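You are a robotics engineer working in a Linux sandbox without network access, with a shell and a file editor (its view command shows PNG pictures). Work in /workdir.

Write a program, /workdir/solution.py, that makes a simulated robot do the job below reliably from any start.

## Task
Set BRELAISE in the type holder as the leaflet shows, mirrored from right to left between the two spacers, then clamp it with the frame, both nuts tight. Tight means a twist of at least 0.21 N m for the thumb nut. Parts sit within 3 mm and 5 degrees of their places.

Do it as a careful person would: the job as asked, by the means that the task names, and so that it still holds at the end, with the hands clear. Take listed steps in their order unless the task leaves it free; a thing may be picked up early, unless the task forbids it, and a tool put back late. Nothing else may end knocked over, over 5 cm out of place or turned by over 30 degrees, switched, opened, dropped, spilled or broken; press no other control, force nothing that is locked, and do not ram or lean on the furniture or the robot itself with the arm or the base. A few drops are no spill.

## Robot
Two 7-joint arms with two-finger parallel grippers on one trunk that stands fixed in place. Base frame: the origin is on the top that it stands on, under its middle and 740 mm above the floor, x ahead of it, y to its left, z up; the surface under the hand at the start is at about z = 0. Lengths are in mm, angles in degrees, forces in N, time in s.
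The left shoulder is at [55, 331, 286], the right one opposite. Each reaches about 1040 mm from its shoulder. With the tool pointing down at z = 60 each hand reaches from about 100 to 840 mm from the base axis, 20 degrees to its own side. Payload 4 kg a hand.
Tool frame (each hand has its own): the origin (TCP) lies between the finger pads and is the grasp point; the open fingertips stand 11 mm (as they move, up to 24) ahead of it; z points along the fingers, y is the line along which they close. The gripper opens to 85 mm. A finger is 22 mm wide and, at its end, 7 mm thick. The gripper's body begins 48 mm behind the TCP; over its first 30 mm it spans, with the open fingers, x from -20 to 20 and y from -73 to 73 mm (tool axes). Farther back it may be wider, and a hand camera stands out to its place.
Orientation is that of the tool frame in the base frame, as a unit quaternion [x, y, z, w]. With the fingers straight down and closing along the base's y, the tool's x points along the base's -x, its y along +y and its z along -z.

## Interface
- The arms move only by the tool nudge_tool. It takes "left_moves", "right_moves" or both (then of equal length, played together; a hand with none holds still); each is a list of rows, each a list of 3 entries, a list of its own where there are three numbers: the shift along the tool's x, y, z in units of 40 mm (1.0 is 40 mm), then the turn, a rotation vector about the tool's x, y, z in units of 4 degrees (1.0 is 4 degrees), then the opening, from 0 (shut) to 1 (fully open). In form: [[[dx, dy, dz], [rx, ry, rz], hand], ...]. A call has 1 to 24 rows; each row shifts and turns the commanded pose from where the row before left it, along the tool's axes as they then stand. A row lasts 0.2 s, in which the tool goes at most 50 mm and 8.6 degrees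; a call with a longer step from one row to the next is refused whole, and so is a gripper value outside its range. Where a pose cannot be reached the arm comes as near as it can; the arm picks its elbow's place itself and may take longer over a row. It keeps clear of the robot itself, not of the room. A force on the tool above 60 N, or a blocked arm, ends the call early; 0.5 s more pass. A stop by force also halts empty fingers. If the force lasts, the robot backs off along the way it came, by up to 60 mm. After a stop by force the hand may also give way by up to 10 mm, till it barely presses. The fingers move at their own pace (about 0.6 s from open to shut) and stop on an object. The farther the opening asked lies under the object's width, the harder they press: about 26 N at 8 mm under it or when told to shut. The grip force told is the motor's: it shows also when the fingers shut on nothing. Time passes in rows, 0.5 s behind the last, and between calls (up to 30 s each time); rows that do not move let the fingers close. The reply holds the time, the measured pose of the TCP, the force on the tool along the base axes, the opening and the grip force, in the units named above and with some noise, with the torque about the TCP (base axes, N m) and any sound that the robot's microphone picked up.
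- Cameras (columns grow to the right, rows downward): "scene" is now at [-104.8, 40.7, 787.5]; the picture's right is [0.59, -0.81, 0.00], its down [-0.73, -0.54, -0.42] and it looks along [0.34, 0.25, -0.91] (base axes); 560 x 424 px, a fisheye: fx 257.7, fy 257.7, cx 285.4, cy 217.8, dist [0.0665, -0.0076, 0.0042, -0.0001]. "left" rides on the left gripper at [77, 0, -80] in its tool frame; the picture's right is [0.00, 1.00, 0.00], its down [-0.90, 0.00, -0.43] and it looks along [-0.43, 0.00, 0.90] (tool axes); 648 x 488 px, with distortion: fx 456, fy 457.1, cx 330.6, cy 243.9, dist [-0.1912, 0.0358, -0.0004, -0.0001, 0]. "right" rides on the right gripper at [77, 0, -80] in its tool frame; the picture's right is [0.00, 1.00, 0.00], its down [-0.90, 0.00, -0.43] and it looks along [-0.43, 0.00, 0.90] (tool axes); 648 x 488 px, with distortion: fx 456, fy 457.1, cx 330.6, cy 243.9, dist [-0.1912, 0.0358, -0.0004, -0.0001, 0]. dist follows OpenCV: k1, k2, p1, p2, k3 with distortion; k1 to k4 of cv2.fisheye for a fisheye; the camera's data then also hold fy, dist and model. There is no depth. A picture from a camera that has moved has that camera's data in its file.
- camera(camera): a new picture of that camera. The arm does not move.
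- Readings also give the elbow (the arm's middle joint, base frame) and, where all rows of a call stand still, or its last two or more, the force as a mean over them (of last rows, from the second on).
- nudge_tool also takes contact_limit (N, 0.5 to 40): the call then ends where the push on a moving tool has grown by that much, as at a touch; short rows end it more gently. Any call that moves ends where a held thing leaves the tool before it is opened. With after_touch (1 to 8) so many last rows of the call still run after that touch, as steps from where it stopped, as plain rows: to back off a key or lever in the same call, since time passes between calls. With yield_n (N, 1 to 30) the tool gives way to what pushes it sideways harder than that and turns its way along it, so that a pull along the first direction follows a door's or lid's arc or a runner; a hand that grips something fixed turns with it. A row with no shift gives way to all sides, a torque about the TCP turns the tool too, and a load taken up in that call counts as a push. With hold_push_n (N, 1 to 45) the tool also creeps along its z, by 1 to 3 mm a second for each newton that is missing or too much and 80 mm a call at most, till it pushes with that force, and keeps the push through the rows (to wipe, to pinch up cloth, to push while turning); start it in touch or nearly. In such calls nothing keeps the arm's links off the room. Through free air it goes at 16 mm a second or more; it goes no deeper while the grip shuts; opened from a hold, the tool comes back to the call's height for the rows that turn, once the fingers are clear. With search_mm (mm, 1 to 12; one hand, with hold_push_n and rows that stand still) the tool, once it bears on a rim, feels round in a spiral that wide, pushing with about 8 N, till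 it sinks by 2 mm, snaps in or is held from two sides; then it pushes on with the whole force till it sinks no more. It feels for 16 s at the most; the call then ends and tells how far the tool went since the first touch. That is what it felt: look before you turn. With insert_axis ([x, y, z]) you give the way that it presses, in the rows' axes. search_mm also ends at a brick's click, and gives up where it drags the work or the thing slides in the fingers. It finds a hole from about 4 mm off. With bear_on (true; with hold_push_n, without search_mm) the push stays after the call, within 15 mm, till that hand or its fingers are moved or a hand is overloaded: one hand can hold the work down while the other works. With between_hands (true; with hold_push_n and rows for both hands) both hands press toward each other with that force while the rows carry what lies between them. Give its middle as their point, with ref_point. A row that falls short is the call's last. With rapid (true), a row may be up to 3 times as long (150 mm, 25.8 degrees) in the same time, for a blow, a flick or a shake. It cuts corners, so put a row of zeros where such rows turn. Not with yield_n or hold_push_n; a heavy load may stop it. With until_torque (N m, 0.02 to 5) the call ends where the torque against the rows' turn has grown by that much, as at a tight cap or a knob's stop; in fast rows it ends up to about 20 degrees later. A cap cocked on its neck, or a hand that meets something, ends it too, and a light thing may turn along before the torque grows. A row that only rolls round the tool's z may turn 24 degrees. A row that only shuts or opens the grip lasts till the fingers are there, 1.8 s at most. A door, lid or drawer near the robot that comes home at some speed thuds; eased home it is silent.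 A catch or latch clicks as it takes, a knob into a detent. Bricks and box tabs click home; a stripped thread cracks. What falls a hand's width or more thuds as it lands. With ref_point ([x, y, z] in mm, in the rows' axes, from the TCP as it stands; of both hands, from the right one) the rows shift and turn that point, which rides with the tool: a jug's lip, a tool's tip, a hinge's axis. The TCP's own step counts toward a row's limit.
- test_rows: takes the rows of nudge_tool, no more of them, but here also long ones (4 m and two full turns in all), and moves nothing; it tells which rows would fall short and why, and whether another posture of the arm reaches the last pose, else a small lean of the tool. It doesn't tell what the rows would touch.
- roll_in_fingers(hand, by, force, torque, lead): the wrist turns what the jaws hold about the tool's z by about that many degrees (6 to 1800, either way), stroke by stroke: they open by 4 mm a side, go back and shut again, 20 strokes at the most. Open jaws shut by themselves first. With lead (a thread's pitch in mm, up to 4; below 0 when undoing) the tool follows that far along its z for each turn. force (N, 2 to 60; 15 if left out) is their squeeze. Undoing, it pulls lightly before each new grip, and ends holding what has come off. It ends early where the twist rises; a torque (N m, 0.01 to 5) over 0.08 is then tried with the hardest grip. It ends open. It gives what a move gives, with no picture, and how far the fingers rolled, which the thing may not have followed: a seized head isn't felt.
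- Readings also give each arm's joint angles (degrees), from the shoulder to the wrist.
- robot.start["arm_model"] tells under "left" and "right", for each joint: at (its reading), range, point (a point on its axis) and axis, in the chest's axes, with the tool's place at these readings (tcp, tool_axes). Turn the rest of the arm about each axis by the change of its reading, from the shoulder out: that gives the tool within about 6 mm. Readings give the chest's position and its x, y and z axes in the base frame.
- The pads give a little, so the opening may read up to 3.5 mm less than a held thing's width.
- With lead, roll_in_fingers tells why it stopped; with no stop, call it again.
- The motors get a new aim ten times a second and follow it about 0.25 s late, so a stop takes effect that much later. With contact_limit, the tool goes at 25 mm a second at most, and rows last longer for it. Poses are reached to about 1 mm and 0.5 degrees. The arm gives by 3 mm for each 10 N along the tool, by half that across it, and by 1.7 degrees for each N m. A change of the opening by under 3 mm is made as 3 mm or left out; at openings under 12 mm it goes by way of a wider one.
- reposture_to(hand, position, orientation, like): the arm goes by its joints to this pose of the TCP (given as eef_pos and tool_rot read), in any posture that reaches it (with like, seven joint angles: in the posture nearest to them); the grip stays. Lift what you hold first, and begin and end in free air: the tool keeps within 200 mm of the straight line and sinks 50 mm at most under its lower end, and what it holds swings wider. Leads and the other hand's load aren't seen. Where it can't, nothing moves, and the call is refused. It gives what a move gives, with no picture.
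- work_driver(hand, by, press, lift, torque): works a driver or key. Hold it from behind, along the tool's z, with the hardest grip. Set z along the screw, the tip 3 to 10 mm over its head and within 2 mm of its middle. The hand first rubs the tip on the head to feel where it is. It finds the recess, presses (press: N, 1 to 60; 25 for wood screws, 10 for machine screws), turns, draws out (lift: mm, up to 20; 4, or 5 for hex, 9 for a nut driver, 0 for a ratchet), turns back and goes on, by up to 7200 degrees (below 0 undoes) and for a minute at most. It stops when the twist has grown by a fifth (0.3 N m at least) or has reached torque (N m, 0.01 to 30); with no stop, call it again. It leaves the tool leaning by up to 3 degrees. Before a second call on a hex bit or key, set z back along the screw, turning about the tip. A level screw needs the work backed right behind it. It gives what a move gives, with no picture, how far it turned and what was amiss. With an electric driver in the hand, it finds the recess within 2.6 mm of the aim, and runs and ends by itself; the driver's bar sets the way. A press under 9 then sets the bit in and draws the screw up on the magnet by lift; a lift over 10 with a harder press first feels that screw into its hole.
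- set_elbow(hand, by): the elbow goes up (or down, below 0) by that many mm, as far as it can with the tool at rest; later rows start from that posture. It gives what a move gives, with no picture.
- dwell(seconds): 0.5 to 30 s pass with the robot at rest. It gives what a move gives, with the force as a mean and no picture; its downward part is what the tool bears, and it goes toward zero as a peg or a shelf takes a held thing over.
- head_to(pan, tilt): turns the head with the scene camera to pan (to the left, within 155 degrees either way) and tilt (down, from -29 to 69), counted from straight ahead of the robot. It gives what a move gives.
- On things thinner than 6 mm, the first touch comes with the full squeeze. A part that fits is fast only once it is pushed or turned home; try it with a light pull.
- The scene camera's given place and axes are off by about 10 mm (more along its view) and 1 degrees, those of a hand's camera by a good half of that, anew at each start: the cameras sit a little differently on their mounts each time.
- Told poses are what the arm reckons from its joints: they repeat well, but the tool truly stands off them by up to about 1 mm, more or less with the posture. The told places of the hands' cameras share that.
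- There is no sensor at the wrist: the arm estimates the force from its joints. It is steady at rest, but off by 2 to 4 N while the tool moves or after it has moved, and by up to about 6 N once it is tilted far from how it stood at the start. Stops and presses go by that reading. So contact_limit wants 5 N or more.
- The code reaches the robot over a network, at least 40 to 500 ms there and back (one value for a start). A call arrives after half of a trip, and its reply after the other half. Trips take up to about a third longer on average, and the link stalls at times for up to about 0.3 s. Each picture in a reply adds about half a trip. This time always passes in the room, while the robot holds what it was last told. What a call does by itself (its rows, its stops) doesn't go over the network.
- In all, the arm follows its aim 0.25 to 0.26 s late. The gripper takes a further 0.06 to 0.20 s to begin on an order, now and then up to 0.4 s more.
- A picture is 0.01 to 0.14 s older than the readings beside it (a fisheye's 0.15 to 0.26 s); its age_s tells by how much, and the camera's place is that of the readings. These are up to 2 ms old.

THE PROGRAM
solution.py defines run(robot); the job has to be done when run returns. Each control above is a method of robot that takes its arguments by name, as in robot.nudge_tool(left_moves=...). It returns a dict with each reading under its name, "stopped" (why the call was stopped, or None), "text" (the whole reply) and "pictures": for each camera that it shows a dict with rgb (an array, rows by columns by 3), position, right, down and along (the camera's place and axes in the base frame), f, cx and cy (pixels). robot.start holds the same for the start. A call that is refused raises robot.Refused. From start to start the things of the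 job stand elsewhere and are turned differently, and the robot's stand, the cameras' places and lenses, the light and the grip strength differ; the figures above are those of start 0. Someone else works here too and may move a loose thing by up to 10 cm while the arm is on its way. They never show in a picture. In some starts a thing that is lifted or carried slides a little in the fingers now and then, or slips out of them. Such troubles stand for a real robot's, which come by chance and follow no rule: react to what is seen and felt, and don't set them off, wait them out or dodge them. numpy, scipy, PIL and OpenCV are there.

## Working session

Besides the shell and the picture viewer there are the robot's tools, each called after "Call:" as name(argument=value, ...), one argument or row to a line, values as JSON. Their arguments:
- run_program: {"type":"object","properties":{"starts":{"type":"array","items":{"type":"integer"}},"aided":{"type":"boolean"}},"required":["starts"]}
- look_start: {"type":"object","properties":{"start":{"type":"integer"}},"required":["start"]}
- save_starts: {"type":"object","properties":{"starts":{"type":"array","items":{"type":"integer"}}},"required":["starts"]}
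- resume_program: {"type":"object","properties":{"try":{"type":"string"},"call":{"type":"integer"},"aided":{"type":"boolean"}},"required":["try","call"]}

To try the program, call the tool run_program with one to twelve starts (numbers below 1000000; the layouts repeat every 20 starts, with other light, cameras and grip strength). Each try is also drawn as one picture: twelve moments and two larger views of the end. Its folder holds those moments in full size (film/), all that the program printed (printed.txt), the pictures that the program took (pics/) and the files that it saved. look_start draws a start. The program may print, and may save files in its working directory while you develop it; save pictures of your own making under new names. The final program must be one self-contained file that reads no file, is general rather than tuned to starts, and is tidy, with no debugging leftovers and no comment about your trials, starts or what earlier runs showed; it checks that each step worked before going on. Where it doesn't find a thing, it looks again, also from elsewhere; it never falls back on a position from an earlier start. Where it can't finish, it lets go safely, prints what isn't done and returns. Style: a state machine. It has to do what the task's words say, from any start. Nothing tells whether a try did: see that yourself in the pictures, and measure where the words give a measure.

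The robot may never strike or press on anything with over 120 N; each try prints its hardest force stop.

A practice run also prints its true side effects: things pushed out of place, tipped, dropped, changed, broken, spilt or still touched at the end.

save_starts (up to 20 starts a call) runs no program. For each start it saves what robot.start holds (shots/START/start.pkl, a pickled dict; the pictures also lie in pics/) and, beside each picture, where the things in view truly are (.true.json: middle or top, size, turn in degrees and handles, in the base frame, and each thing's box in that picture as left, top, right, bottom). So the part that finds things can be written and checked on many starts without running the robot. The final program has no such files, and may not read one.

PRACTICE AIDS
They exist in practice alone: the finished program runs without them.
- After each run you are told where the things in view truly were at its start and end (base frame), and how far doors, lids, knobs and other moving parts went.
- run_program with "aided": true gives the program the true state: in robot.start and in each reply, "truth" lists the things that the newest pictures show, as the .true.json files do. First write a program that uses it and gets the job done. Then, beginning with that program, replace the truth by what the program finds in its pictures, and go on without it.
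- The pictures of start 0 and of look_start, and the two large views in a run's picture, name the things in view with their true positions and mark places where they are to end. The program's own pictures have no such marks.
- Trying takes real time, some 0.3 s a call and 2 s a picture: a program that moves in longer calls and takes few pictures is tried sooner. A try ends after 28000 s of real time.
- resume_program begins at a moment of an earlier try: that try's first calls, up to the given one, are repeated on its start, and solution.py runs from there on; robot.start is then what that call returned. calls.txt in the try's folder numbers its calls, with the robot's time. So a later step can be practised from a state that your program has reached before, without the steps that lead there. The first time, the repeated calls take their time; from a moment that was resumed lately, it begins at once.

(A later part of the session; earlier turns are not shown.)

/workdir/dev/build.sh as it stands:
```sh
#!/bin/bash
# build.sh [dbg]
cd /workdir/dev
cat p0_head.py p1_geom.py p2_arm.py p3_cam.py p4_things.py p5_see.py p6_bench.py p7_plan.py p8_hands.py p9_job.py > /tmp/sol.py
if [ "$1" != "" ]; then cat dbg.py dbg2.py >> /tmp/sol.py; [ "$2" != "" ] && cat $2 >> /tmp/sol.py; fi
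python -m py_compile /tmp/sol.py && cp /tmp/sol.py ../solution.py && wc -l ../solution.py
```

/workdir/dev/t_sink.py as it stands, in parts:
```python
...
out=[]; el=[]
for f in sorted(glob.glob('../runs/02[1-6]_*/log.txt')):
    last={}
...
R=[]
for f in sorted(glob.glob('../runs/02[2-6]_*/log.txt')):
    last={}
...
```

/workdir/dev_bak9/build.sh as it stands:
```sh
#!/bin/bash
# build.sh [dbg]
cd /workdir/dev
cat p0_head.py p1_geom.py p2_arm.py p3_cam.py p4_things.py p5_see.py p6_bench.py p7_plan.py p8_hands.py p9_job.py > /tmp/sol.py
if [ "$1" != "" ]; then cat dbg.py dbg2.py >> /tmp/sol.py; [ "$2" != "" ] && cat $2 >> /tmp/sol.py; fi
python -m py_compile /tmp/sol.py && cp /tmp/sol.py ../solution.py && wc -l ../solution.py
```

```bash
cd /workdir/dev; grep -c SETTLE ../runs/030_*/log.txt | sed 's/.*start//; s/.log.txt//' | tr '\n' ' '; echo; sed 's/02\[1-6\]_/030_/; s/02\[2-6\]_/030_/' t_sink.py | sed 's/o\[:25\]/o[:8]/; s/el\[:12\]/el[:3]/' > /tmp/t_sink30.py; cp /tmp/t_sink30.py t_sink30.py; python t_sink30.py | sed '/--- roll/,$d' | cut -c1-170; echo; grep -h "Traceback\|REFUSED" ../runs/030_*/log.txt | cut -c1-160 | head; cat ends.py | head -30 | cut -c1-200
```

```text
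301:6 302:2 303:3 304:3 305:3 306:7 309:3 311:1 312:8 315:0 316:3 317:4 
{'l': array([-1.,  1.,  1.,  1.,  1.,  1.,  1.]), 'r': array([ 1.,  1., -1.,  1., -1.,  1., -1.])}
471
0
264 360 030_start309 456 [ -25   93 -108  112   85  108  167]
464 374 030_start301 332 [-59  65 -42  53  40  72 153]
464 377 030_start301 342 [-58  65 -43  53  41  72 161]

"""ends.py RUN: for each try the latest hand pictures that show the most of the frame's two ends"""
import sys,glob,cv2,numpy as np,re,json
run=sys.argv[1]; ds=sorted(glob.glob('/workdir/runs/%s_start*'%run)); tiles=[]
for d in ds:
    fs=sorted([f for f in glob.glob(d+'/pics/*.png') if 'scene' not in f],key=lambda f:int(re.search(r'(\d+)_',f.split('/')[-1])[1]))
    pos=lambda f:np.array(json.load(open(f[:-3]+'json'))['position'])
    last=fs[-1]; other=next(f for f in fs[::-1] if np.linalg.norm((pos(f)-pos(last))[:2])>60)
    for f in (other,last):
        im=cv2.resize(cv2.imread(f),(432,325),interpolation=cv2.INTER_AREA); cv2.putText(im,d.split('start')[1]+' '+f.split('/')[-1][:-4],(3,14),0,.5,(0,255,255),1); tiles.append(im)
for k in range(0,len(tiles),12):
    t=tiles[k:k+12]; t+=[np.zeros_like(t[0])]*(-len(t)%4)
    cv2.imwrite('/tmp/end%d.png'%(k//12),np.vstack([np.hstack(t[i:i+4]) for i in range(0,len(t),4)]))
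```

```bash
cd /workdir; for d in runs/030_*; do echo "$(basename $d): $(grep ' roll ' $d/log.txt | sed -E 's/.*torque.: ([0-9.]+).*/\1 &/' | awk '{t=$1; s=""; if($0~/torque asked/) s="T"t; else if($0~/too hard/){match($0,/at about [0-9.]+/); s="slip"substr($0,RSTART+9,RLENGTH-9)} else s="-"; printf "%s ",s}')"; done; echo; grep -h -A1 ' roll ' runs/030_start312/log.txt | grep -v '^--' | sed -E 's/^ *[0-9]+ //; s/F \[[^]]*\] //; s/\{[^}]*\}//' | cut -c1-130 | head -12; grep -h -c "out of reach" runs/030_*/log.txt | tr '\n' ' '
```

```text
030_start301: - - T0.4 T0.4 - - slip0.33 T0.4 T0.4 
030_start302: - - - T0.4 T0.4 - - T0.4 T0.4 T0.4 
030_start303: - - T0.4 T0.4 - - T0.4 T0.4 T0.4 
030_start304: - - - - - T0.35 T0.35 - - slip0.28 T0.4 - - T0.35 - - T0.35 
030_start305: - - - - - - T0.3 T0.3 - - - - - T0.3 - T0.3 T0.4 
030_start306: - - - - - - T0.3 T0.3 - - slip0.23 T0.4 - - T0.35 - - - T0.3 
030_start309: - - T0.4 - T0.4 - - T0.4 - - - T0.3 - T0.4 
030_start311: - - T0.4 T0.4 - - T0.4 T0.4 T0.4 
030_start312: - - T0.4 - T0.4 - - slip0.20 - - T0.35 T0.35 - - - T0.3 
030_start315: - - - - T0.4 T0.4 - - slip0.33 - - T0.35 T0.4 
030_start316: - - - T0.4 T0.4 - - slip0.26 T0.4 T0.4 T0.4 
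030_start317: - - - - - - T0.3 T0.3 - - T0.4 T0.4 T0.4 

#373 t826 roll r 0  [247.3, 236.8, 67.1] w 42.0 J [90, 56, 38, 71, -35, 64, -157]  ['fingers rolled: 432.0', 'strokes: 3']
#374 t829 nudge r 11  [247.5, 236.3, 67.0] w 42.0 J [80, 52, 17, 71, -16, 59, -81]  
#384 t911 roll r 0  [247.2, 236.8, 64.3] w 41.6 J [88, 55, 34, 72, -31, 61, -167]  ['fingers rolled: 980.0', 'strokes: 6']
#385 t914 nudge r 13  [247.7, 236.5, 64.6] w 41.2 J [77, 52, 10, 71, -10, 57, -84]  
#394 t1004 roll r 0  [247.5, 236.6, 62.8] w 41.6 J [82, 53, 22, 72, -22, 58, -113] STOP the twist at the wrist rose to the torque 
#395 t1006 nudge r 6  [247.5, 237.5, 62.7] w 41.6 J [77, 52, 12, 71, -12, 57, -76]  
#403 t1081 roll r 0  [245.4, 237.2, 63.2] w 42.8 J [77, 52, 11, 70, -10, 57, -68]  ['fingers rolled: 509.0', 'strokes: 7']
#404 t1082 nudge r 3  [245.4, 237.2, 63.2] w 45.6 J [77, 52, 11, 70, -10, 57, -68]  
#411 t1129 roll r 0  [245.9, 236.6, 61.7] w 41.6 J [79, 52, 16, 71, -15, 58, -36] STOP the twist at the wrist rose to the torque a
#412 t1130 nudge r 3  [245.9, 236.6, 61.7] w 44.8 J [79, 52, 16, 71, -15, 58, -36]  
#434 t1206 roll r 0  [277.4, 26.7, 67.1] w 42.0 J [90, 41, 48, 111, -43, 46, -141]  ['fingers rolled: 432.0', 'strokes: 3']
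#435 t1208 nudge r 9  [277.8, 26.5, 67.4] w 42.0 J [78, 36, 29, 111, -27, 39, -85]  
0 0 0 0 0 0 0 0 0 0 0 0 
```

```bash
cd /workdir; grep -E "^ *[0-9]+ (#|   SETTLE)" runs/030_start309/log.txt | awk '{if($2~/^#/) n=substr($2,2)+0} n>=455&&n<=464' | sed -E 's/^ *[0-9]+ //; s/F \[[^]]*\] //; s/\{[^}]*\}//' | cut -c1-130; python dev/ends.py 030
```

```text
#455 t1649 nudge l 5  [224.3, -33.7, 62.1] w 41.6 J [65, 33, 0, 114, 0, 32, -68]  
#456 t1713 roll l 0  [224.9, -34.1, 64.1] w 41.6 J [25, 93, -108, 112, 85, 108, 167]  ['fingers rolled: 309.0', 'strokes: 8']
#457 t1716 nudge l 13  [225.0, -34.3, 64.4] w 41.6 J [22, 82, -96, 112, 80, 93, 72]  
#458 t1718 nudge l 3  [224.9, -34.2, 64.1] w 44.7 J [22, 82, -96, 112, 80, 93, 72]  
#459 t1720 nudge l 4  [224.7, -33.9, 119.3] w 44.7 J [22, 76, -101, 109, 73, 96, 74]  
   SETTLE short 24 [ -22   76 -101  109   73   96   74] [-65  26   0 111   0  41 142]
#460 t1721 nudge l 3  [224.1, -34.5, 153.3] w 41.6 J [22, 73, -104, 107, 70, 98, 75]  
#461 t1727 reposture l 0  [224.4, -33.6, 153.4] w 41.6 J [64, 23, -1, 108, 1, 48, 141]  
#462 t1733 nudge l 24  [224.1, -34.6, 122.5] w 41.6 J [96, 30, 43, 112, -28, 48, -6]  
#463 t1735 nudge l 7  [223.7, -33.9, 116.5] w 41.6 J [101, 34, 52, 113, -35, 50, -33]  
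#464 t1738 reposture l 0  [224.1, -33.6, 116.8] w 41.6 J [65, 26, 0, 111, 0, 41, -68]  
```

View /tmp/end0.png

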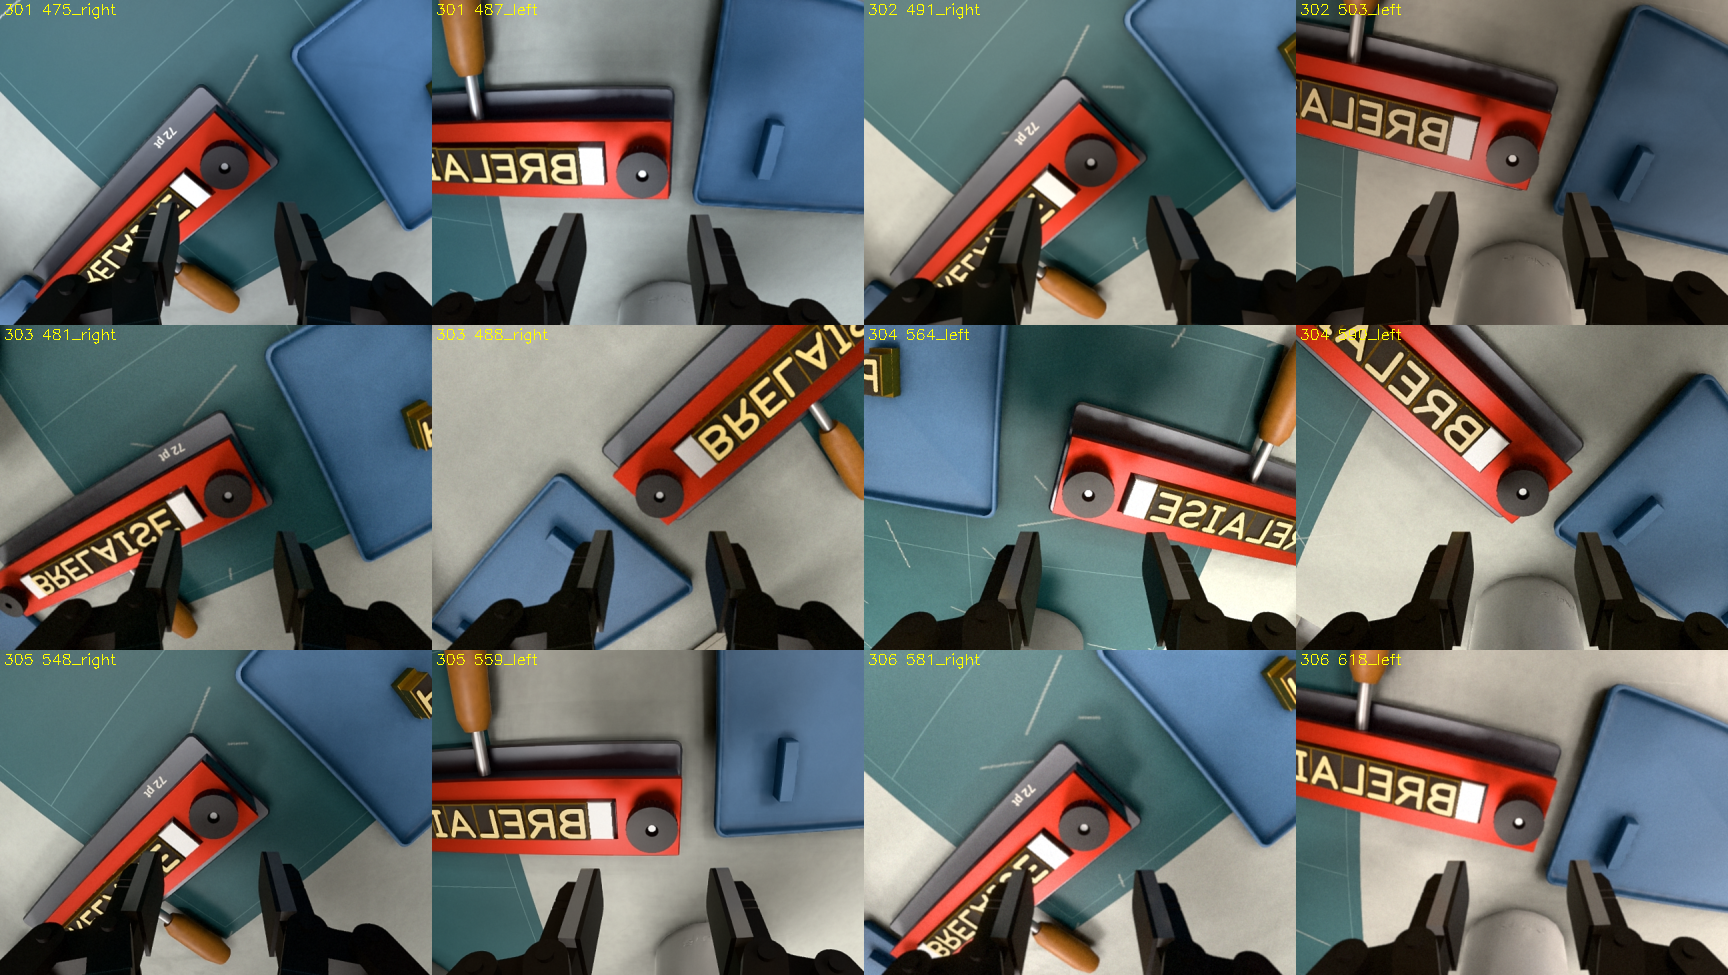

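View /tmp/end1.png

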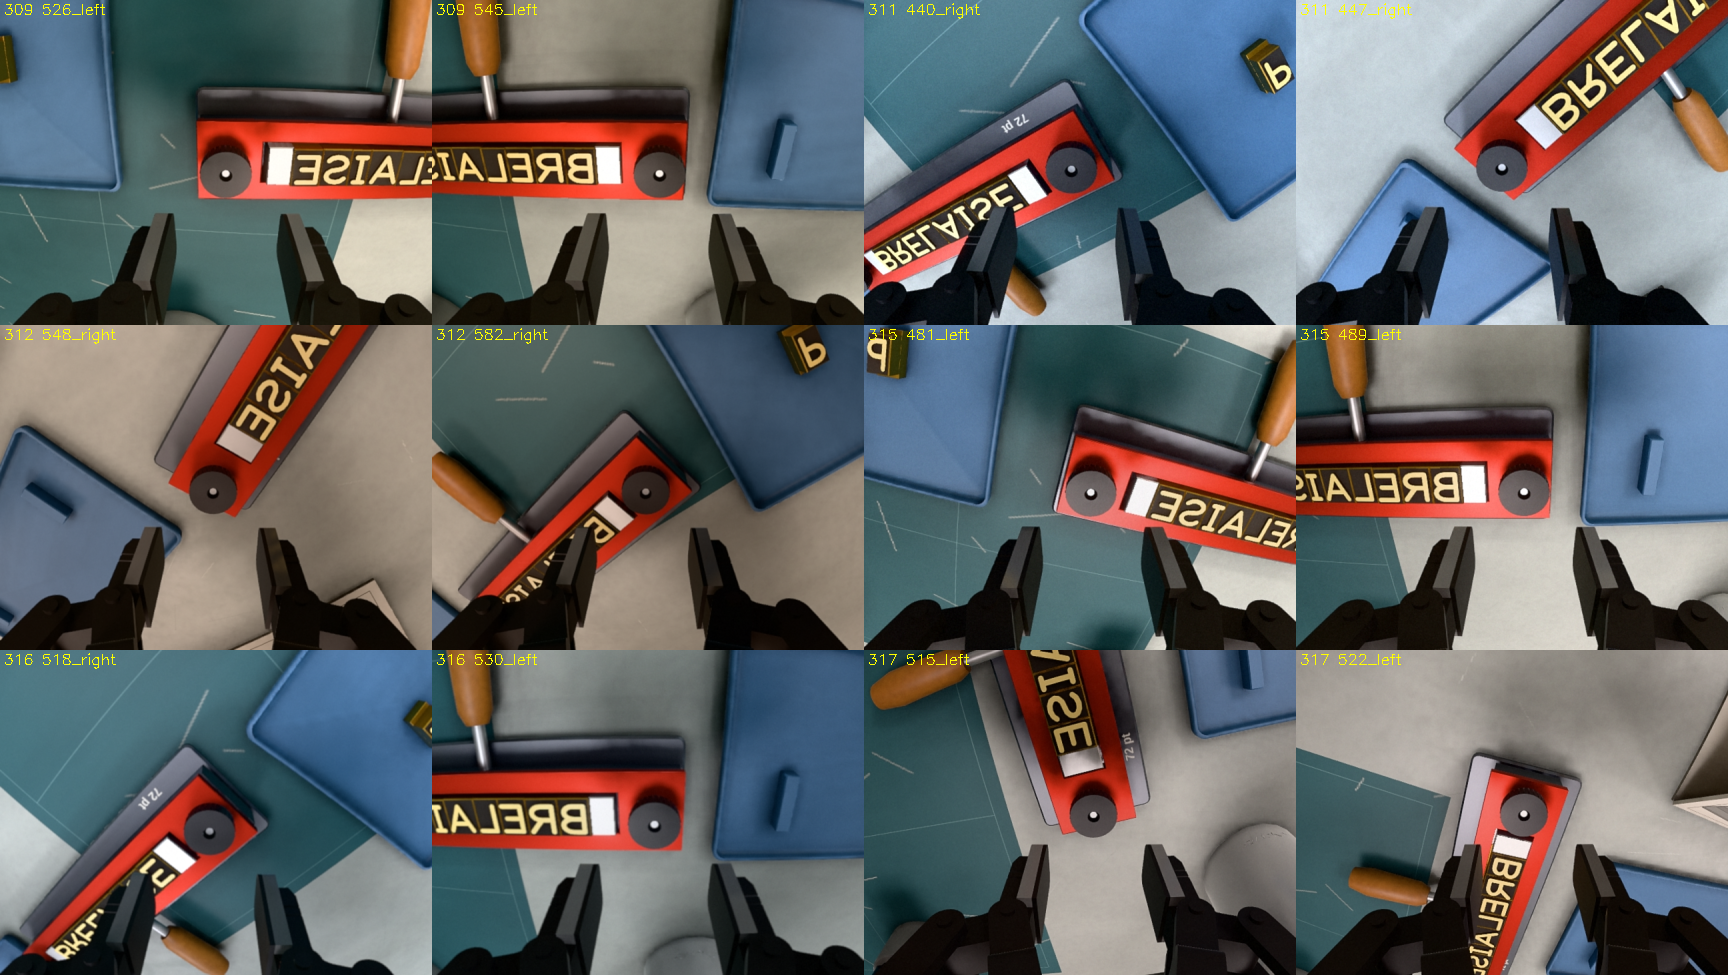

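```bash
cd /workdir/dev; ./build.sh; python unused.py; cd ..; cp solution.py final_031.py; md5sum solution.py; grep -nE "truth|pickle|open\(|_LOG|print\(" solution.py; awk 'length>120' solution.py | wc -l; diff final_028.py solution.py | grep -c '^[<>]'
```

```text
2876 ../solution.py
never loaded: ['_', '__init__', 'approach', 'check', 'choose', 'finish', 'inspect', 'lay_frame', 'recover', 'set_block', 'set_down', 'start_nut', 'tighten']
undefined: set()
long: []
c89bfec1ff4db5b526f0e431d000b3a1  solution.py
2519:                print(f"{state.name}: {trouble}")
2861:            print(f"Not done: the {name_of(shape)} isn't mounted")
2863:            print("Not done: a nut isn't tight")
0
44
```

Call:
run_program(
  starts=[320,322,327,328,329,330,332,333,334,337,338,339],
)

```text
start 320: the program ran to its end; ended at 1601 s after 531 calls; force stops 0; side effects: none; picture: runs/031_start320/film.png
truly, at the start (base frame, mm): type holder middle [225.0, 228.0, 22.0], turned -94.0 degrees; letter b block middle [232.0, 535.0, 16.0], turned 32.0 degrees; letter r block middle [109.0, 397.0, 9.0], turned -158.0 degrees; letter e block middle [301.0, 462.0, 16.0], turned -90.0 degrees; letter l block middle [1.0, 401.0, 12.0], turned 125.0 degrees; letter a block middle [301.0, 554.0, 16.0], turned -90.0 degrees; letter i block middle [181.0, 600.0, 12.0], turned -93.0 degrees; letter s block middle [131.0, 546.0, 12.0], turned 164.0 degrees; letter e block middle [301.0, 416.0, 16.0], turned -90.0 degrees; blank spacer middle [186.0, 456.0, 14.0], turned -99.0 degrees; blank spacer middle [179.0, 416.0, 14.0], turned -90.0 degrees; clamp frame middle [190.0, -82.0, 19.0], turned -94.0 degrees; thumb nut middle [264.0, 19.0, 12.0], turned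 53.0 degrees; thumb nut middle [261.0, -98.0, 12.0], turned -94.0 degrees; foil type leaflet middle [482.0, -101.0, 133.0], turned -97.0 degrees; type clamp tray middle [218.0, -84.0, 8.0], turned -94.0 degrees
truly, at the end (base frame, mm): type holder middle [224.0, 228.0, 22.0], turned -94.0 degrees; letter b block middle [181.0, 170.0, 28.0], turned -94.0 degrees; letter r block middle [183.0, 188.0, 28.0], turned -94.0 degrees; letter e block middle [189.0, 290.0, 28.0], turned -94.0 degrees; letter l block middle [185.0, 223.0, 28.0], turned -94.0 degrees; letter a block middle [186.0, 241.0, 28.0], turned -94.0 degrees; letter i block middle [187.0, 258.0, 28.0], turned 86.0 degrees; letter s block middle [188.0, 272.0, 28.0], turned 86.0 degrees; letter e block middle [184.0, 206.0, 28.0], turned -94.0 degrees; blank spacer middle [180.0, 154.0, 26.0], turned 86.0 degrees; blank spacer middle [191.0, 306.0, 26.0], turned -94.0 degrees; clamp frame middle [186.0, 231.0, 29.0], turned -94.0 degrees; thumb nut middle [193.0, 336.0, 39.0], turned 168.0 degrees; thumb nut middle [178.0, 125.0, 39.0], turned 157.0 degrees; face cloth middle [246.0, 716.0, 18.0], its own corners [[344.0, 804.0, 16.0], [155.0, 805.0, 7.0], [146.0, 653.0, 7.0], [344.0, 626.0, 11.0]], 39% lying open; face cloth tray middle [245.0, 715.0, 20.0], turned -90.0 degrees

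start 322: the program ran to its end; ended at 1616 s after 508 calls; force stops 0; side effects: none; picture: runs/031_start322/film.png
truly, at the start (base frame, mm): type holder middle [229.0, -182.0, 22.0], turned -88.0 degrees; letter b block middle [185.0, -29.0, 12.0], turned 92.0 degrees; letter r block middle [228.0, 11.0, 16.0], turned -79.0 degrees; letter e block middle [301.0, 62.0, 16.0], turned -90.0 degrees; letter l block middle [240.0, 108.0, 16.0], turned -90.0 degrees; letter a block middle [301.0, 154.0, 16.0], turned -90.0 degrees; letter i block middle [280.0, 104.0, 16.0], turned -27.0 degrees; letter s block middle [194.0, 159.0, 16.0], turned 83.0 degrees; letter e block middle [301.0, 16.0, 16.0], turned -90.0 degrees; blank spacer middle [179.0, 62.0, 14.0], turned -90.0 degrees; blank spacer middle [179.0, 16.0, 14.0], turned -90.0 degrees; clamp frame middle [192.0, -467.0, 19.0], turned -90.0 degrees; thumb nut middle [265.0, -388.0, 12.0], turned -177.0 degrees; foil type leaflet middle [469.0, -520.0, 133.0], turned -94.0 degrees; type clamp tray middle [220.0, -467.0, 8.0], turned -90.0 degrees; letter p block middle [240.0, 62.0, 16.0], turned -90.0 degrees
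truly, at the end (base frame, mm): type holder middle [229.0, -182.0, 22.0], turned -88.0 degrees; letter b block middle [192.0, -244.0, 28.0], turned -88.0 degrees; letter r block middle [192.0, -225.0, 28.0], turned -88.0 degrees; letter l block middle [190.0, -191.0, 28.0], turned -88.0 degrees; letter a block middle [190.0, -172.0, 28.0], turned -88.0 degrees; letter i block middle [189.0, -156.0, 28.0], turned -88.0 degrees; letter s block middle [189.0, -141.0, 28.0], turned 92.0 degrees; letter e block middle [191.0, -207.0, 28.0], turned -88.0 degrees; blank spacer middle [188.0, -108.0, 26.0], turned -88.0 degrees; blank spacer middle [192.0, -260.0, 26.0], turned 92.0 degrees; clamp frame middle [190.0, -183.0, 29.0], turned 92.0 degrees; thumb nut middle [187.0, -77.0, 40.0], turned -67.0 degrees; thumb nut middle [193.0, -289.0, 39.0], turned 28.0 degrees; type clamp tray middle [220.0, -467.0, 8.0], turned -90.0 degrees; foil type leaflet middle [469.0, -520.0, 133.0], turned -94.0 degrees
SET_BLOCK: the left hand was stopped: stopped in row 16 (left hand): the held thing left the tool; the commanded pose is now the measured one
SET_DOWN: the left hand was stopped: out of reach
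GRASP: the left hand was stopped: stopped in row 5 (left hand): the held thing left the tool; the commanded pose is now the measured one

start 327: the program ran to its end; ended at 2023 s after 487 calls; force stops 0; side effects: none; picture: runs/031_start327/film.png
truly, at the start (base frame, mm): type holder middle [273.0, -137.0, 22.0], turned -94.0 degrees; letter b block middle [337.0, 173.0, 16.0], turned -89.0 degrees; letter r block middle [278.0, 79.0, 16.0], turned -89.0 degrees; letter e block middle [338.0, 127.0, 16.0], turned -89.0 degrees; letter l block middle [276.0, 171.0, 16.0], turned -89.0 degrees; letter a block middle [336.0, 219.0, 16.0], turned -89.0 degrees; letter i block middle [275.0, 217.0, 16.0], turned -89.0 degrees; letter s block middle [359.0, 24.0, 12.0], turned -93.0 degrees; letter e block middle [339.0, 81.0, 16.0], turned -89.0 degrees; blank spacer middle [216.0, 124.0, 14.0], turned -89.0 degrees; blank spacer middle [217.0, 78.0, 14.0], turned -89.0 degrees; clamp frame middle [242.0, -417.0, 19.0], turned -90.0 degrees; thumb nut middle [299.0, -345.0, 12.0], turned -94.0 degrees; thumb nut middle [313.0, -427.0, 12.0], turned -90.0 degrees; foil type leaflet middle [522.0, -480.0, 133.0], turned -95.0 degrees; letter p block middle [277.0, 125.0, 16.0], turned -89.0 degrees
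truly, at the end (base frame, mm): type holder middle [272.0, -137.0, 22.0], turned -94.0 degrees; letter b block middle [229.0, -195.0, 28.0], turned -94.0 degrees; letter r block middle [230.0, -176.0, 28.0], turned -94.0 degrees; letter e block middle [238.0, -75.0, 28.0], turned -94.0 degrees; letter l block middle [233.0, -142.0, 28.0], turned -94.0 degrees; letter a block middle [234.0, -123.0, 28.0], turned -94.0 degrees; letter i block middle [236.0, -107.0, 28.0], turned -94.0 degrees; letter s block middle [237.0, -92.0, 28.0], turned -94.0 degrees; letter e block middle [232.0, -158.0, 28.0], turned -94.0 degrees; blank spacer middle [228.0, -210.0, 26.0], turned -94.0 degrees; clamp frame middle [233.0, -134.0, 29.0], turned 86.0 degrees; thumb nut middle [241.0, -28.0, 39.0], turned 98.0 degrees; thumb nut middle [225.0, -240.0, 39.0], turned 14.0 degrees; type clamp tray middle [270.0, -417.0, 8.0], turned -90.0 degrees

start 328: the program ran to its end; ended at 1426 s after 434 calls; force stops 0; side effects: none; picture: runs/031_start328/film.png
truly, at the start (base frame, mm): type holder middle [169.0, -84.0, 22.0], turned 92.0 degrees; letter b block middle [150.0, 73.0, 12.0], turned 94.0 degrees; letter r block middle [279.0, 202.0, 16.0], turned -1.0 degrees; letter e block middle [237.0, 208.0, 16.0], turned 78.0 degrees; letter l block middle [247.0, 255.0, 16.0], turned -45.0 degrees; letter a block middle [180.0, 249.0, 16.0], turned -24.0 degrees; letter i block middle [131.0, 254.0, 12.0], turned 166.0 degrees; letter s block middle [177.0, 298.0, 12.0], turned 92.0 degrees; letter e block middle [275.0, 113.0, 16.0], turned 94.0 degrees; blank spacer middle [179.0, 162.0, 14.0], turned -90.0 degrees; blank spacer middle [179.0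, 116.0, 14.0], turned -90.0 degrees; clamp frame middle [192.0, -367.0, 19.0], turned -90.0 degrees; thumb nut middle [263.0, -297.0, 12.0], turned -90.0 degrees; thumb nut middle [263.0, -377.0, 12.0], turned -90.0 degrees; letter p block middle [240.0, 162.0, 16.0], turned -90.0 degrees; foil type leaflet middle [461.0, -421.0, 133.0], turned -80.0 degrees
truly, at the end (base frame, mm): type holder middle [169.0, -84.0, 22.0], turned 92.0 degrees; letter b block middle [206.0, -23.0, 28.0], turned 92.0 degrees; letter r block middle [207.0, -41.0, 28.0], turned 92.0 degrees; letter e block middle [207.0, -59.0, 28.0], turned 92.0 degrees; letter l block middle [208.0, -75.0, 28.0], turned 92.0 degrees; letter a block middle [208.0, -94.0, 28.0], turned 92.0 degrees; letter i block middle [209.0, -110.0, 28.0], turned -88.0 degrees; letter s block middle [209.0, -125.0, 28.0], turned -88.0 degrees; letter e block middle [210.0, -142.0, 28.0], turned 92.0 degrees; blank spacer middle [206.0, -7.0, 26.0], turned -88.0 degrees; clamp frame middle [209.0, -83.0, 29.0], turned -88.0 degrees; thumb nut middle [211.0, -189.0, 40.0], turned 26.0 degrees; thumb nut middle [205.0, 23.0, 40.0], turned 20.0 degrees; face cloth middle [246.0, 416.0, 18.0], its own corners [[344.0, 504.0, 16.0], [155.0, 505.0, 7.0], [146.0, 353.0, 7.0], [344.0, 326.0, 11.0]], 39% lying open; face cloth tray middle [245.0, 415.0, 20.0], turned -90.0 degrees

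start 329: the program ran to its end; ended at 1631 s after 476 calls; force stops 0; side effects: none; picture: runs/031_start329/film.png
truly, at the start (base frame, mm): type holder middle [270.0, -137.0, 22.0], turned -87.0 degrees; letter b block middle [333.0, 158.0, 16.0], turned 159.0 degrees; letter r block middle [281.0, 72.0, 16.0], turned -88.0 degrees; letter e block middle [275.0, 205.0, 16.0], turned 86.0 degrees; letter l block middle [278.0, 164.0, 16.0], turned -88.0 degrees; letter a block middle [338.0, 212.0, 16.0], turned -88.0 degrees; letter i block middle [309.0, 25.0, 12.0], turned 94.0 degrees; letter s block middle [216.0, 208.0, 16.0], turned -88.0 degrees; letter e block middle [342.0, 74.0, 16.0], turned -88.0 degrees; blank spacer middle [219.0, 116.0, 14.0], turned -88.0 degrees; blank spacer middle [220.0, 70.0, 14.0], turned -88.0 degrees; clamp frame middle [242.0, -417.0, 19.0], turned -90.0 degrees; thumb nut middle [318.0, -302.0, 12.0], turned -159.0 degrees; thumb nut middle [313.0, -427.0, 12.0], turned -90.0 degrees; foil type leaflet middle [469.0, -390.0, 133.0], turned -90.0 degrees; letter p block middle [280.0, 118.0, 16.0], turned -88.0 degrees
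truly, at the end (base frame, mm): type holder middle [270.0, -137.0, 22.0], turned -87.0 degrees; letter b block middle [234.0, -200.0, 28.0], turned -87.0 degrees; letter r block middle [234.0, -181.0, 28.0], turned -87.0 degrees; letter e block middle [228.0, -80.0, 28.0], turned -87.0 degrees; letter l block middle [231.0, -147.0, 28.0], turned -87.0 degrees; letter a block middle [230.0, -129.0, 28.0], turned -87.0 degrees; letter i block middle [229.0, -112.0, 28.0], turned 93.0 degrees; letter s block middle [229.0, -97.0, 28.0], turned -87.0 degrees; letter e block middle [232.0, -163.0, 28.0], turned -87.0 degrees; blank spacer middle [236.0, -216.0, 26.0], turned -87.0 degrees; clamp frame middle [231.0, -139.0, 29.0], turned 94.0 degrees; thumb nut middle [225.0, -33.0, 39.0], turned 121.0 degrees; thumb nut middle [237.0, -245.0, 40.0], turned 24.0 degrees; type clamp tray middle [270.0, -417.0, 8.0], turned -90.0 degrees
GRASP: the fingers missed the letter I

start 330: the program ran to its end; ended at 1538 s after 450 calls; force stops 0; side effects: none; picture: runs/031_start330/film.png
truly, at the start (base frame, mm): type holder middle [271.0, -160.0, 22.0], turned -91.0 degrees; letter b block middle [301.0, 108.0, 16.0], turned -90.0 degrees; letter r block middle [240.0, 16.0, 16.0], turned -90.0 degrees; letter e block middle [301.0, 62.0, 16.0], turned -90.0 degrees; letter l block middle [232.0, 161.0, 16.0], turned 20.0 degrees; letter a block middle [301.0, 154.0, 16.0], turned -90.0 degrees; letter i block middle [138.0, 195.0, 12.0], turned 111.0 degrees; letter s block middle [229.0, 108.0, 16.0], turned 35.0 degrees; letter e block middle [301.0, 16.0, 16.0], turned -90.0 degrees; blank spacer middle [165.0, 68.0, 14.0], turned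 43.0 degrees; blank spacer middle [179.0, 16.0, 14.0], turned -90.0 degrees; clamp frame middle [192.0, -467.0, 19.0], turned -90.0 degrees; thumb nut middle [264.0, -381.0, 12.0], turned -17.0 degrees; thumb nut middle [263.0, -477.0, 12.0], turned -90.0 degrees; foil type leaflet middle [497.0, -446.0, 133.0], turned -81.0 degrees; letter p block middle [240.0, 62.0, 16.0], turned -90.0 degrees
truly, at the end (base frame, mm): type holder middle [271.0, -160.0, 22.0], turned -91.0 degrees; letter b block middle [231.0, -220.0, 28.0], turned -91.0 degrees; letter r block middle [231.0, -201.0, 28.0], turned -91.0 degrees; letter l block middle [232.0, -167.0, 28.0], turned -91.0 degrees; letter a block middle [232.0, -149.0, 28.0], turned -91.0 degrees; letter i block middle [232.0, -132.0, 28.0], turned -91.0 degrees; letter s block middle [232.0, -117.0, 28.0], turned 89.0 degrees; letter e block middle [231.0, -184.0, 28.0], turned -91.0 degrees; blank spacer middle [231.0, -236.0, 26.0], turned -91.0 degrees; clamp frame middle [231.0, -159.0, 29.0], turned 89.0 degrees; thumb nut middle [230.0, -265.0, 39.0], turned 91.0 degrees; thumb nut middle [233.0, -53.0, 39.0], turned 136.0 degrees; type clamp tray middle [220.0, -467.0, 8.0], turned -90.0 degrees

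start 332: the program ran to its end; ended at 1914 s after 513 calls; force stops 0; side effects: none; picture: runs/031_start332/film.png
truly, at the start (base frame, mm): type holder middle [223.0, 126.0, 22.0], turned 98.0 degrees; letter b block middle [300.0, 406.0, 16.0], turned -94.0 degrees; letter r block middle [233.0, 318.0, 16.0], turned -94.0 degrees; letter e block middle [297.0, 361.0, 16.0], turned -94.0 degrees; letter l block middle [239.0, 410.0, 16.0], turned -94.0 degrees; letter a block middle [302.0, 452.0, 16.0], turned -94.0 degrees; letter i block middle [241.0, 456.0, 16.0], turned -94.0 degrees; letter e block middle [294.0, 315.0, 16.0], turned -94.0 degrees; blank spacer middle [175.0, 368.0, 14.0], turned -94.0 degrees; blank spacer middle [172.0, 322.0, 14.0], turned -94.0 degrees; clamp frame middle [192.0, -167.0, 19.0], turned -90.0 degrees; thumb nut middle [263.0, -97.0, 12.0], turned -90.0 degrees; thumb nut middle [263.0, -177.0, 12.0], turned -90.0 degrees; face cloth middle [246.0, 616.0, 18.0], its own corners [[344.0, 704.0, 16.0], [155.0, 705.0, 7.0], [146.0, 553.0, 7.0], [344.0, 526.0, 11.0]], 39% lying open; face cloth tray middle [245.0, 615.0, 20.0], turned -90.0 degrees; foil type leaflet middle [507.0, -195.0, 133.0], turned -104.0 degrees
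truly, at the end (base frame, mm): type holder middle [223.0, 127.0, 22.0], turned 98.0 degrees; letter b block middle [253.0, 192.0, 28.0], turned 98.0 degrees; letter r block middle [256.0, 174.0, 28.0], turned 98.0 degrees; letter e block middle [271.0, 73.0, 28.0], turned 98.0 degrees; letter l block middle [261.0, 140.0, 28.0], turned 98.0 degrees; letter a block middle [263.0, 122.0, 28.0], turned 98.0 degrees; letter i block middle [266.0, 105.0, 28.0], turned 98.0 degrees; letter s block middle [268.0, 91.0, 28.0], turned -82.0 degrees; letter e block middle [259.0, 156.0, 28.0], turned 98.0 degrees; blank spacer middle [272.0, 58.0, 26.0], turned -82.0 degrees; blank spacer middle [251.0, 208.0, 26.0], turned -82.0 degrees; clamp frame middle [262.0, 133.0, 29.0], turned -81.0 degrees; thumb nut middle [277.0, 27.0, 40.0], turned 152.0 degrees; thumb nut middle [247.0, 237.0, 39.0], turned 67.0 degrees; face cloth middle [246.0, 616.0, 18.0], its own corners [[344.0, 704.0, 16.0], [155.0, 705.0, 7.0], [146.0, 553.0, 7.0], [344.0, 526.0, 11.0]], 39% lying open; face cloth tray middle [245.0, 615.0, 20.0], turned -90.0 degrees

start 333: the program ran to its end; ended at 1330 s after 443 calls; force stops 0; side effects: none; picture: runs/031_start333/film.png
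truly, at the start (base frame, mm): type holder middle [235.0, 12.0, 22.0], turned -91.0 degrees; letter b block middle [294.0, 314.0, 16.0], turned -90.0 degrees; letter r block middle [232.0, 222.0, 16.0], turned -90.0 degrees; letter e block middle [294.0, 268.0, 16.0], turned -90.0 degrees; letter l block middle [210.0, 368.0, 16.0], turned 10.0 degrees; letter a block middle [294.0, 360.0, 16.0], turned -90.0 degrees; letter i block middle [252.0, 351.0, 16.0], turned 149.0 degrees; letter s block middle [172.0, 360.0, 16.0], turned -90.0 degrees; letter e block middle [284.0, 227.0, 16.0], turned 89.0 degrees; blank spacer middle [172.0, 268.0, 14.0], turned -90.0 degrees; blank spacer middle [171.0, 222.0, 14.0], turned -90.0 degrees; clamp frame middle [192.0, -267.0, 19.0], turned -90.0 degrees; thumb nut middle [263.0, -197.0, 12.0], turned -90.0 degrees; thumb nut middle [263.0, -277.0, 12.0], turned -90.0 degrees; face cloth middle [246.0, 516.0, 18.0], its own corners [[344.0, 604.0, 16.0], [155.0, 605.0, 7.0], [146.0, 453.0, 7.0], [344.0, 426.0, 11.0]], 39% lying open; face cloth tray middle [245.0, 515.0, 20.0], turned -90.0 degrees
truly, at the end (base frame, mm): type holder middle [235.0, 12.0, 22.0], turned -91.0 degrees; letter b block middle [196.0, -49.0, 28.0], turned -91.0 degrees; letter r block middle [196.0, -30.0, 28.0], turned -91.0 degrees; letter e block middle [196.0, -12.0, 28.0], turned -91.0 degrees; letter l block middle [196.0, 4.0, 28.0], turned -91.0 degrees; letter a block middle [196.0, 23.0, 28.0], turned -91.0 degrees; letter i block middle [197.0, 39.0, 28.0], turned -91.0 degrees; letter s block middle [197.0, 54.0, 28.0], turned -91.0 degrees; letter e block middle [197.0, 71.0, 28.0], turned -91.0 degrees; blank spacer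 middle [196.0, -65.0, 26.0], turned -91.0 degrees; blank spacer middle [197.0, 87.0, 26.0], turned -91.0 degrees; clamp frame middle [196.0, 11.0, 29.0], turned -90.0 degrees; thumb nut middle [197.0, 118.0, 39.0], turned 24.0 degrees; thumb nut middle [195.0, -94.0, 39.0], turned 23.0 degrees; face cloth middle [246.0, 516.0, 18.0], its own corners [[344.0, 604.0, 16.0], [155.0, 605.0, 7.0], [146.0, 453.0, 7.0], [344.0, 426.0, 11.0]], 39% lying open; face cloth tray middle [245.0, 515.0, 20.0], turned -90.0 degrees

start 334: the program ran to its end; ended at 1393 s after 439 calls; force stops 0; side effects: none; picture: runs/031_start334/film.png
truly, at the start (base frame, mm): type holder middle [231.0, -168.0, 22.0], turned -85.0 degrees; letter b block middle [297.0, 122.0, 16.0], turned -87.0 degrees; letter r block middle [240.0, 28.0, 16.0], turned -87.0 degrees; letter e block middle [299.0, 76.0, 16.0], turned -87.0 degrees; letter l block middle [236.0, 120.0, 16.0], turned -87.0 degrees; letter a block middle [294.0, 168.0, 16.0], turned -87.0 degrees; letter i block middle [225.0, 149.0, 16.0], turned -69.0 degrees; letter s block middle [173.0, 163.0, 16.0], turned -87.0 degrees; letter e block middle [301.0, 30.0, 16.0], turned -87.0 degrees; blank spacer middle [177.0, 71.0, 14.0], turned -87.0 degrees; blank spacer middle [188.0, 34.0, 14.0], turned -135.0 degrees; clamp frame middle [192.0, -467.0, 19.0], turned -90.0 degrees; thumb nut middle [263.0, -397.0, 12.0], turned -90.0 degrees; thumb nut middle [263.0, -477.0, 12.0], turned -90.0 degrees; foil type leaflet middle [418.0, -527.0, 133.0], turned -88.0 degrees; type clamp tray middle [220.0, -467.0, 8.0], turned -90.0 degrees
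truly, at the end (base frame, mm): type holder middle [230.0, -168.0, 22.0], turned -85.0 degrees; letter b block middle [197.0, -232.0, 28.0], turned -85.0 degrees; letter r block middle [195.0, -213.0, 28.0], turned -85.0 degrees; letter e block middle [186.0, -112.0, 28.0], turned -85.0 degrees; letter l block middle [192.0, -179.0, 28.0], turned -85.0 degrees; letter a block middle [191.0, -161.0, 28.0], turned -85.0 degrees; letter i block middle [190.0, -144.0, 28.0], turned -85.0 degrees; letter s block middle [188.0, -129.0, 28.0], turned -85.0 degrees; letter e block middle [193.0, -195.0, 28.0], turned -85.0 degrees; blank spacer middle [198.0, -247.0, 26.0], turned 95.0 degrees; clamp frame middle [191.0, -171.0, 29.0], turned 95.0 degrees; thumb nut middle [182.0, -65.0, 40.0], turned 29.0 degrees; thumb nut middle [201.0, -277.0, 39.0], turned 34.0 degrees; type clamp tray middle [220.0, -467.0, 8.0], turned -90.0 degrees; foil type leaflet middle [418.0, -527.0, 133.0], turned -88.0 degrees

start 337: the program ran to its end; ended at 1466 s after 427 calls; force stops 0; side effects: none; picture: runs/031_start337/film.png
truly, at the start (base frame, mm): type holder middle [261.0, -152.0, 22.0], turned 5.0 degrees; letter b block middle [351.0, 158.0, 16.0], turned -90.0 degrees; letter r block middle [290.0, 66.0, 16.0], turned -90.0 degrees; letter e block middle [181.0, 152.0, 12.0], turned -7.0 degrees; letter l block middle [271.0, 168.0, 16.0], turned 157.0 degrees; letter a block middle [351.0, 204.0, 16.0], turned -90.0 degrees; letter i block middle [290.0, 204.0, 16.0], turned -90.0 degrees; letter s block middle [229.0, 204.0, 16.0], turned -90.0 degrees; letter e block middle [351.0, 66.0, 16.0], turned -90.0 degrees; blank spacer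 middle [229.0, 112.0, 14.0], turned -90.0 degrees; blank spacer middle [229.0, 66.0, 14.0], turned -90.0 degrees; clamp frame middle [243.0, -406.0, 19.0], turned -85.0 degrees; thumb nut middle [308.0, -330.0, 12.0], turned -85.0 degrees; thumb nut middle [314.0, -410.0, 12.0], turned -85.0 degrees; foil type leaflet middle [493.0, -506.0, 133.0], turned -90.0 degrees; letter p block middle [290.0, 112.0, 16.0], turned -90.0 degrees
truly, at the end (base frame, mm): type holder middle [261.0, -152.0, 22.0], turned 5.0 degrees; letter b block middle [325.0, -186.0, 28.0], turned 5.0 degrees; letter r block middle [306.0, -188.0, 28.0], turned 5.0 degrees; letter e block middle [205.0, -197.0, 28.0], turned 5.0 degrees; letter l block middle [272.0, -191.0, 28.0], turned 5.0 degrees; letter a block middle [253.0, -192.0, 28.0], turned 5.0 degrees; letter i block middle [237.0, -194.0, 28.0], turned -175.0 degrees; letter s block middle [222.0, -195.0, 28.0], turned -175.0 degrees; letter e block middle [288.0, -190.0, 28.0], turned 5.0 degrees; blank spacer middle [190.0, -198.0, 26.0], turned -175.0 degrees; blank spacer middle [340.0, -185.0, 26.0], turned -175.0 degrees; clamp frame middle [265.0, -191.0, 29.0], turned 5.0 degrees; thumb nut middle [158.0, -200.0, 39.0], turned -34.0 degrees; thumb nut middle [370.0, -182.0, 40.0], turned 74.0 degrees; type clamp tray middle [271.0, -403.0, 8.0], turned -85.0 degrees

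start 338: the program ran to its end; ended at 1381 s after 422 calls; force stops 0; side effects: none; picture: runs/031_start338/film.png
truly, at the start (base frame, mm): type holder middle [228.0, -127.0, 22.0], turned -95.0 degrees; letter b block middle [303.0, 175.0, 16.0], turned -90.0 degrees; letter r block middle [213.0, 90.0, 16.0], turned 34.0 degrees; letter e block middle [303.0, 129.0, 16.0], turned -90.0 degrees; letter l block middle [242.0, 176.0, 16.0], turned -90.0 degrees; letter a block middle [303.0, 221.0, 16.0], turned -90.0 degrees; letter i block middle [222.0, 228.0, 16.0], turned 179.0 degrees; letter s block middle [259.0, 234.0, 16.0], turned -104.0 degrees; letter e block middle [303.0, 83.0, 16.0], turned -90.0 degrees; blank spacer middle [181.0, 130.0, 14.0], turned -90.0 degrees; blank spacer middle [166.0, 97.0, 14.0], turned 85.0 degrees; clamp frame middle [192.0, -417.0, 19.0], turned -90.0 degrees; thumb nut middle [253.0, -305.0, 12.0], turned -33.0 degrees; thumb nut middle [263.0, -427.0, 12.0], turned -90.0 degrees; foil type leaflet middle [534.0, -398.0, 133.0], turned -90.0 degrees; letter p block middle [242.0, 130.0, 16.0], turned -90.0 degrees
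truly, at the end (base frame, mm): type holder middle [228.0, -127.0, 22.0], turned -95.0 degrees; letter b block middle [184.0, -184.0, 28.0], turned -95.0 degrees; letter r block middle [186.0, -166.0, 28.0], turned -95.0 degrees; letter l block middle [188.0, -132.0, 28.0], turned -95.0 degrees; letter a block middle [190.0, -113.0, 28.0], turned -95.0 degrees; letter i block middle [192.0, -97.0, 28.0], turned 85.0 degrees; letter s block middle [193.0, -82.0, 28.0], turned -95.0 degrees; letter e block middle [187.0, -148.0, 28.0], turned -95.0 degrees; blank spacer middle [183.0, -200.0, 26.0], turned 85.0 degrees; clamp frame middle [188.0, -123.0, 29.0], turned 85.0 degrees; thumb nut middle [198.0, -18.0, 40.0], turned 15.0 degrees; thumb nut middle [180.0, -230.0, 40.0], turned 41.0 degrees; type clamp tray middle [220.0, -417.0, 8.0], turned -90.0 degrees

start 339: the program ran to its end; ended at 1267 s after 402 calls; force stops 0; side effects: none; picture: runs/031_start339/film.png
truly, at the start (base frame, mm): type holder middle [219.0, 23.0, 22.0], turned -92.0 degrees; letter b block middle [301.0, 308.0, 16.0], turned -90.0 degrees; letter r block middle [240.0, 216.0, 16.0], turned -90.0 degrees; letter e block middle [280.0, 258.0, 16.0], turned -160.0 degrees; letter l block middle [240.0, 308.0, 16.0], turned -90.0 degrees; letter a block middle [301.0, 354.0, 16.0], turned -90.0 degrees; letter s block middle [179.0, 354.0, 16.0], turned -90.0 degrees; letter e block middle [301.0, 216.0, 16.0], turned -90.0 degrees; blank spacer middle [179.0, 262.0, 14.0], turned -90.0 degrees; blank spacer middle [179.0, 216.0, 14.0], turned -90.0 degrees; clamp frame middle [192.0, -267.0, 19.0], turned -90.0 degrees; thumb nut middle [270.0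, -162.0, 12.0], turned -79.0 degrees; thumb nut middle [263.0, -277.0, 12.0], turned -90.0 degrees; face cloth middle [246.0, 516.0, 18.0], its own corners [[344.0, 604.0, 16.0], [155.0, 605.0, 7.0], [146.0, 453.0, 7.0], [344.0, 426.0, 11.0]], 39% lying open; face cloth tray middle [245.0, 515.0, 20.0], turned -90.0 degrees; foil type leaflet middle [487.0, -287.0, 133.0], turned -108.0 degrees
truly, at the end (base frame, mm): type holder middle [219.0, 23.0, 22.0], turned -92.0 degrees; letter b block middle [178.0, -37.0, 28.0], turned -92.0 degrees; letter r block middle [179.0, -18.0, 28.0], turned -92.0 degrees; letter e block middle [180.0, 0.0, 28.0], turned -92.0 degrees; letter a block middle [180.0, 35.0, 28.0], turned -92.0 degrees; blank spacer middle [178.0, -53.0, 26.0], turned -92.0 degrees; clamp frame middle [181.0, 23.0, 29.0], turned -92.0 degrees; thumb nut middle [184.0, 130.0, 40.0], turned 29.0 degrees; thumb nut middle [176.0, -82.0, 39.0], turned -22.0 degrees; face cloth middle [246.0, 516.0, 18.0], its own corners [[344.0, 604.0, 16.0], [155.0, 605.0, 7.0], [146.0, 453.0, 7.0], [344.0, 426.0, 11.0]], 39% lying open; face cloth tray middle [245.0, 515.0, 20.0], turned -90.0 degrees
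```

```bash
cd /workdir; python dev/ends.py 031; md5sum solution.py final_031.py runs/031_start320/solution.py
```

```text
c89bfec1ff4db5b526f0e431d000b3a1  solution.py
c89bfec1ff4db5b526f0e431d000b3a1  final_031.py
c89bfec1ff4db5b526f0e431d000b3a1  runs/031_start320/solution.py
```

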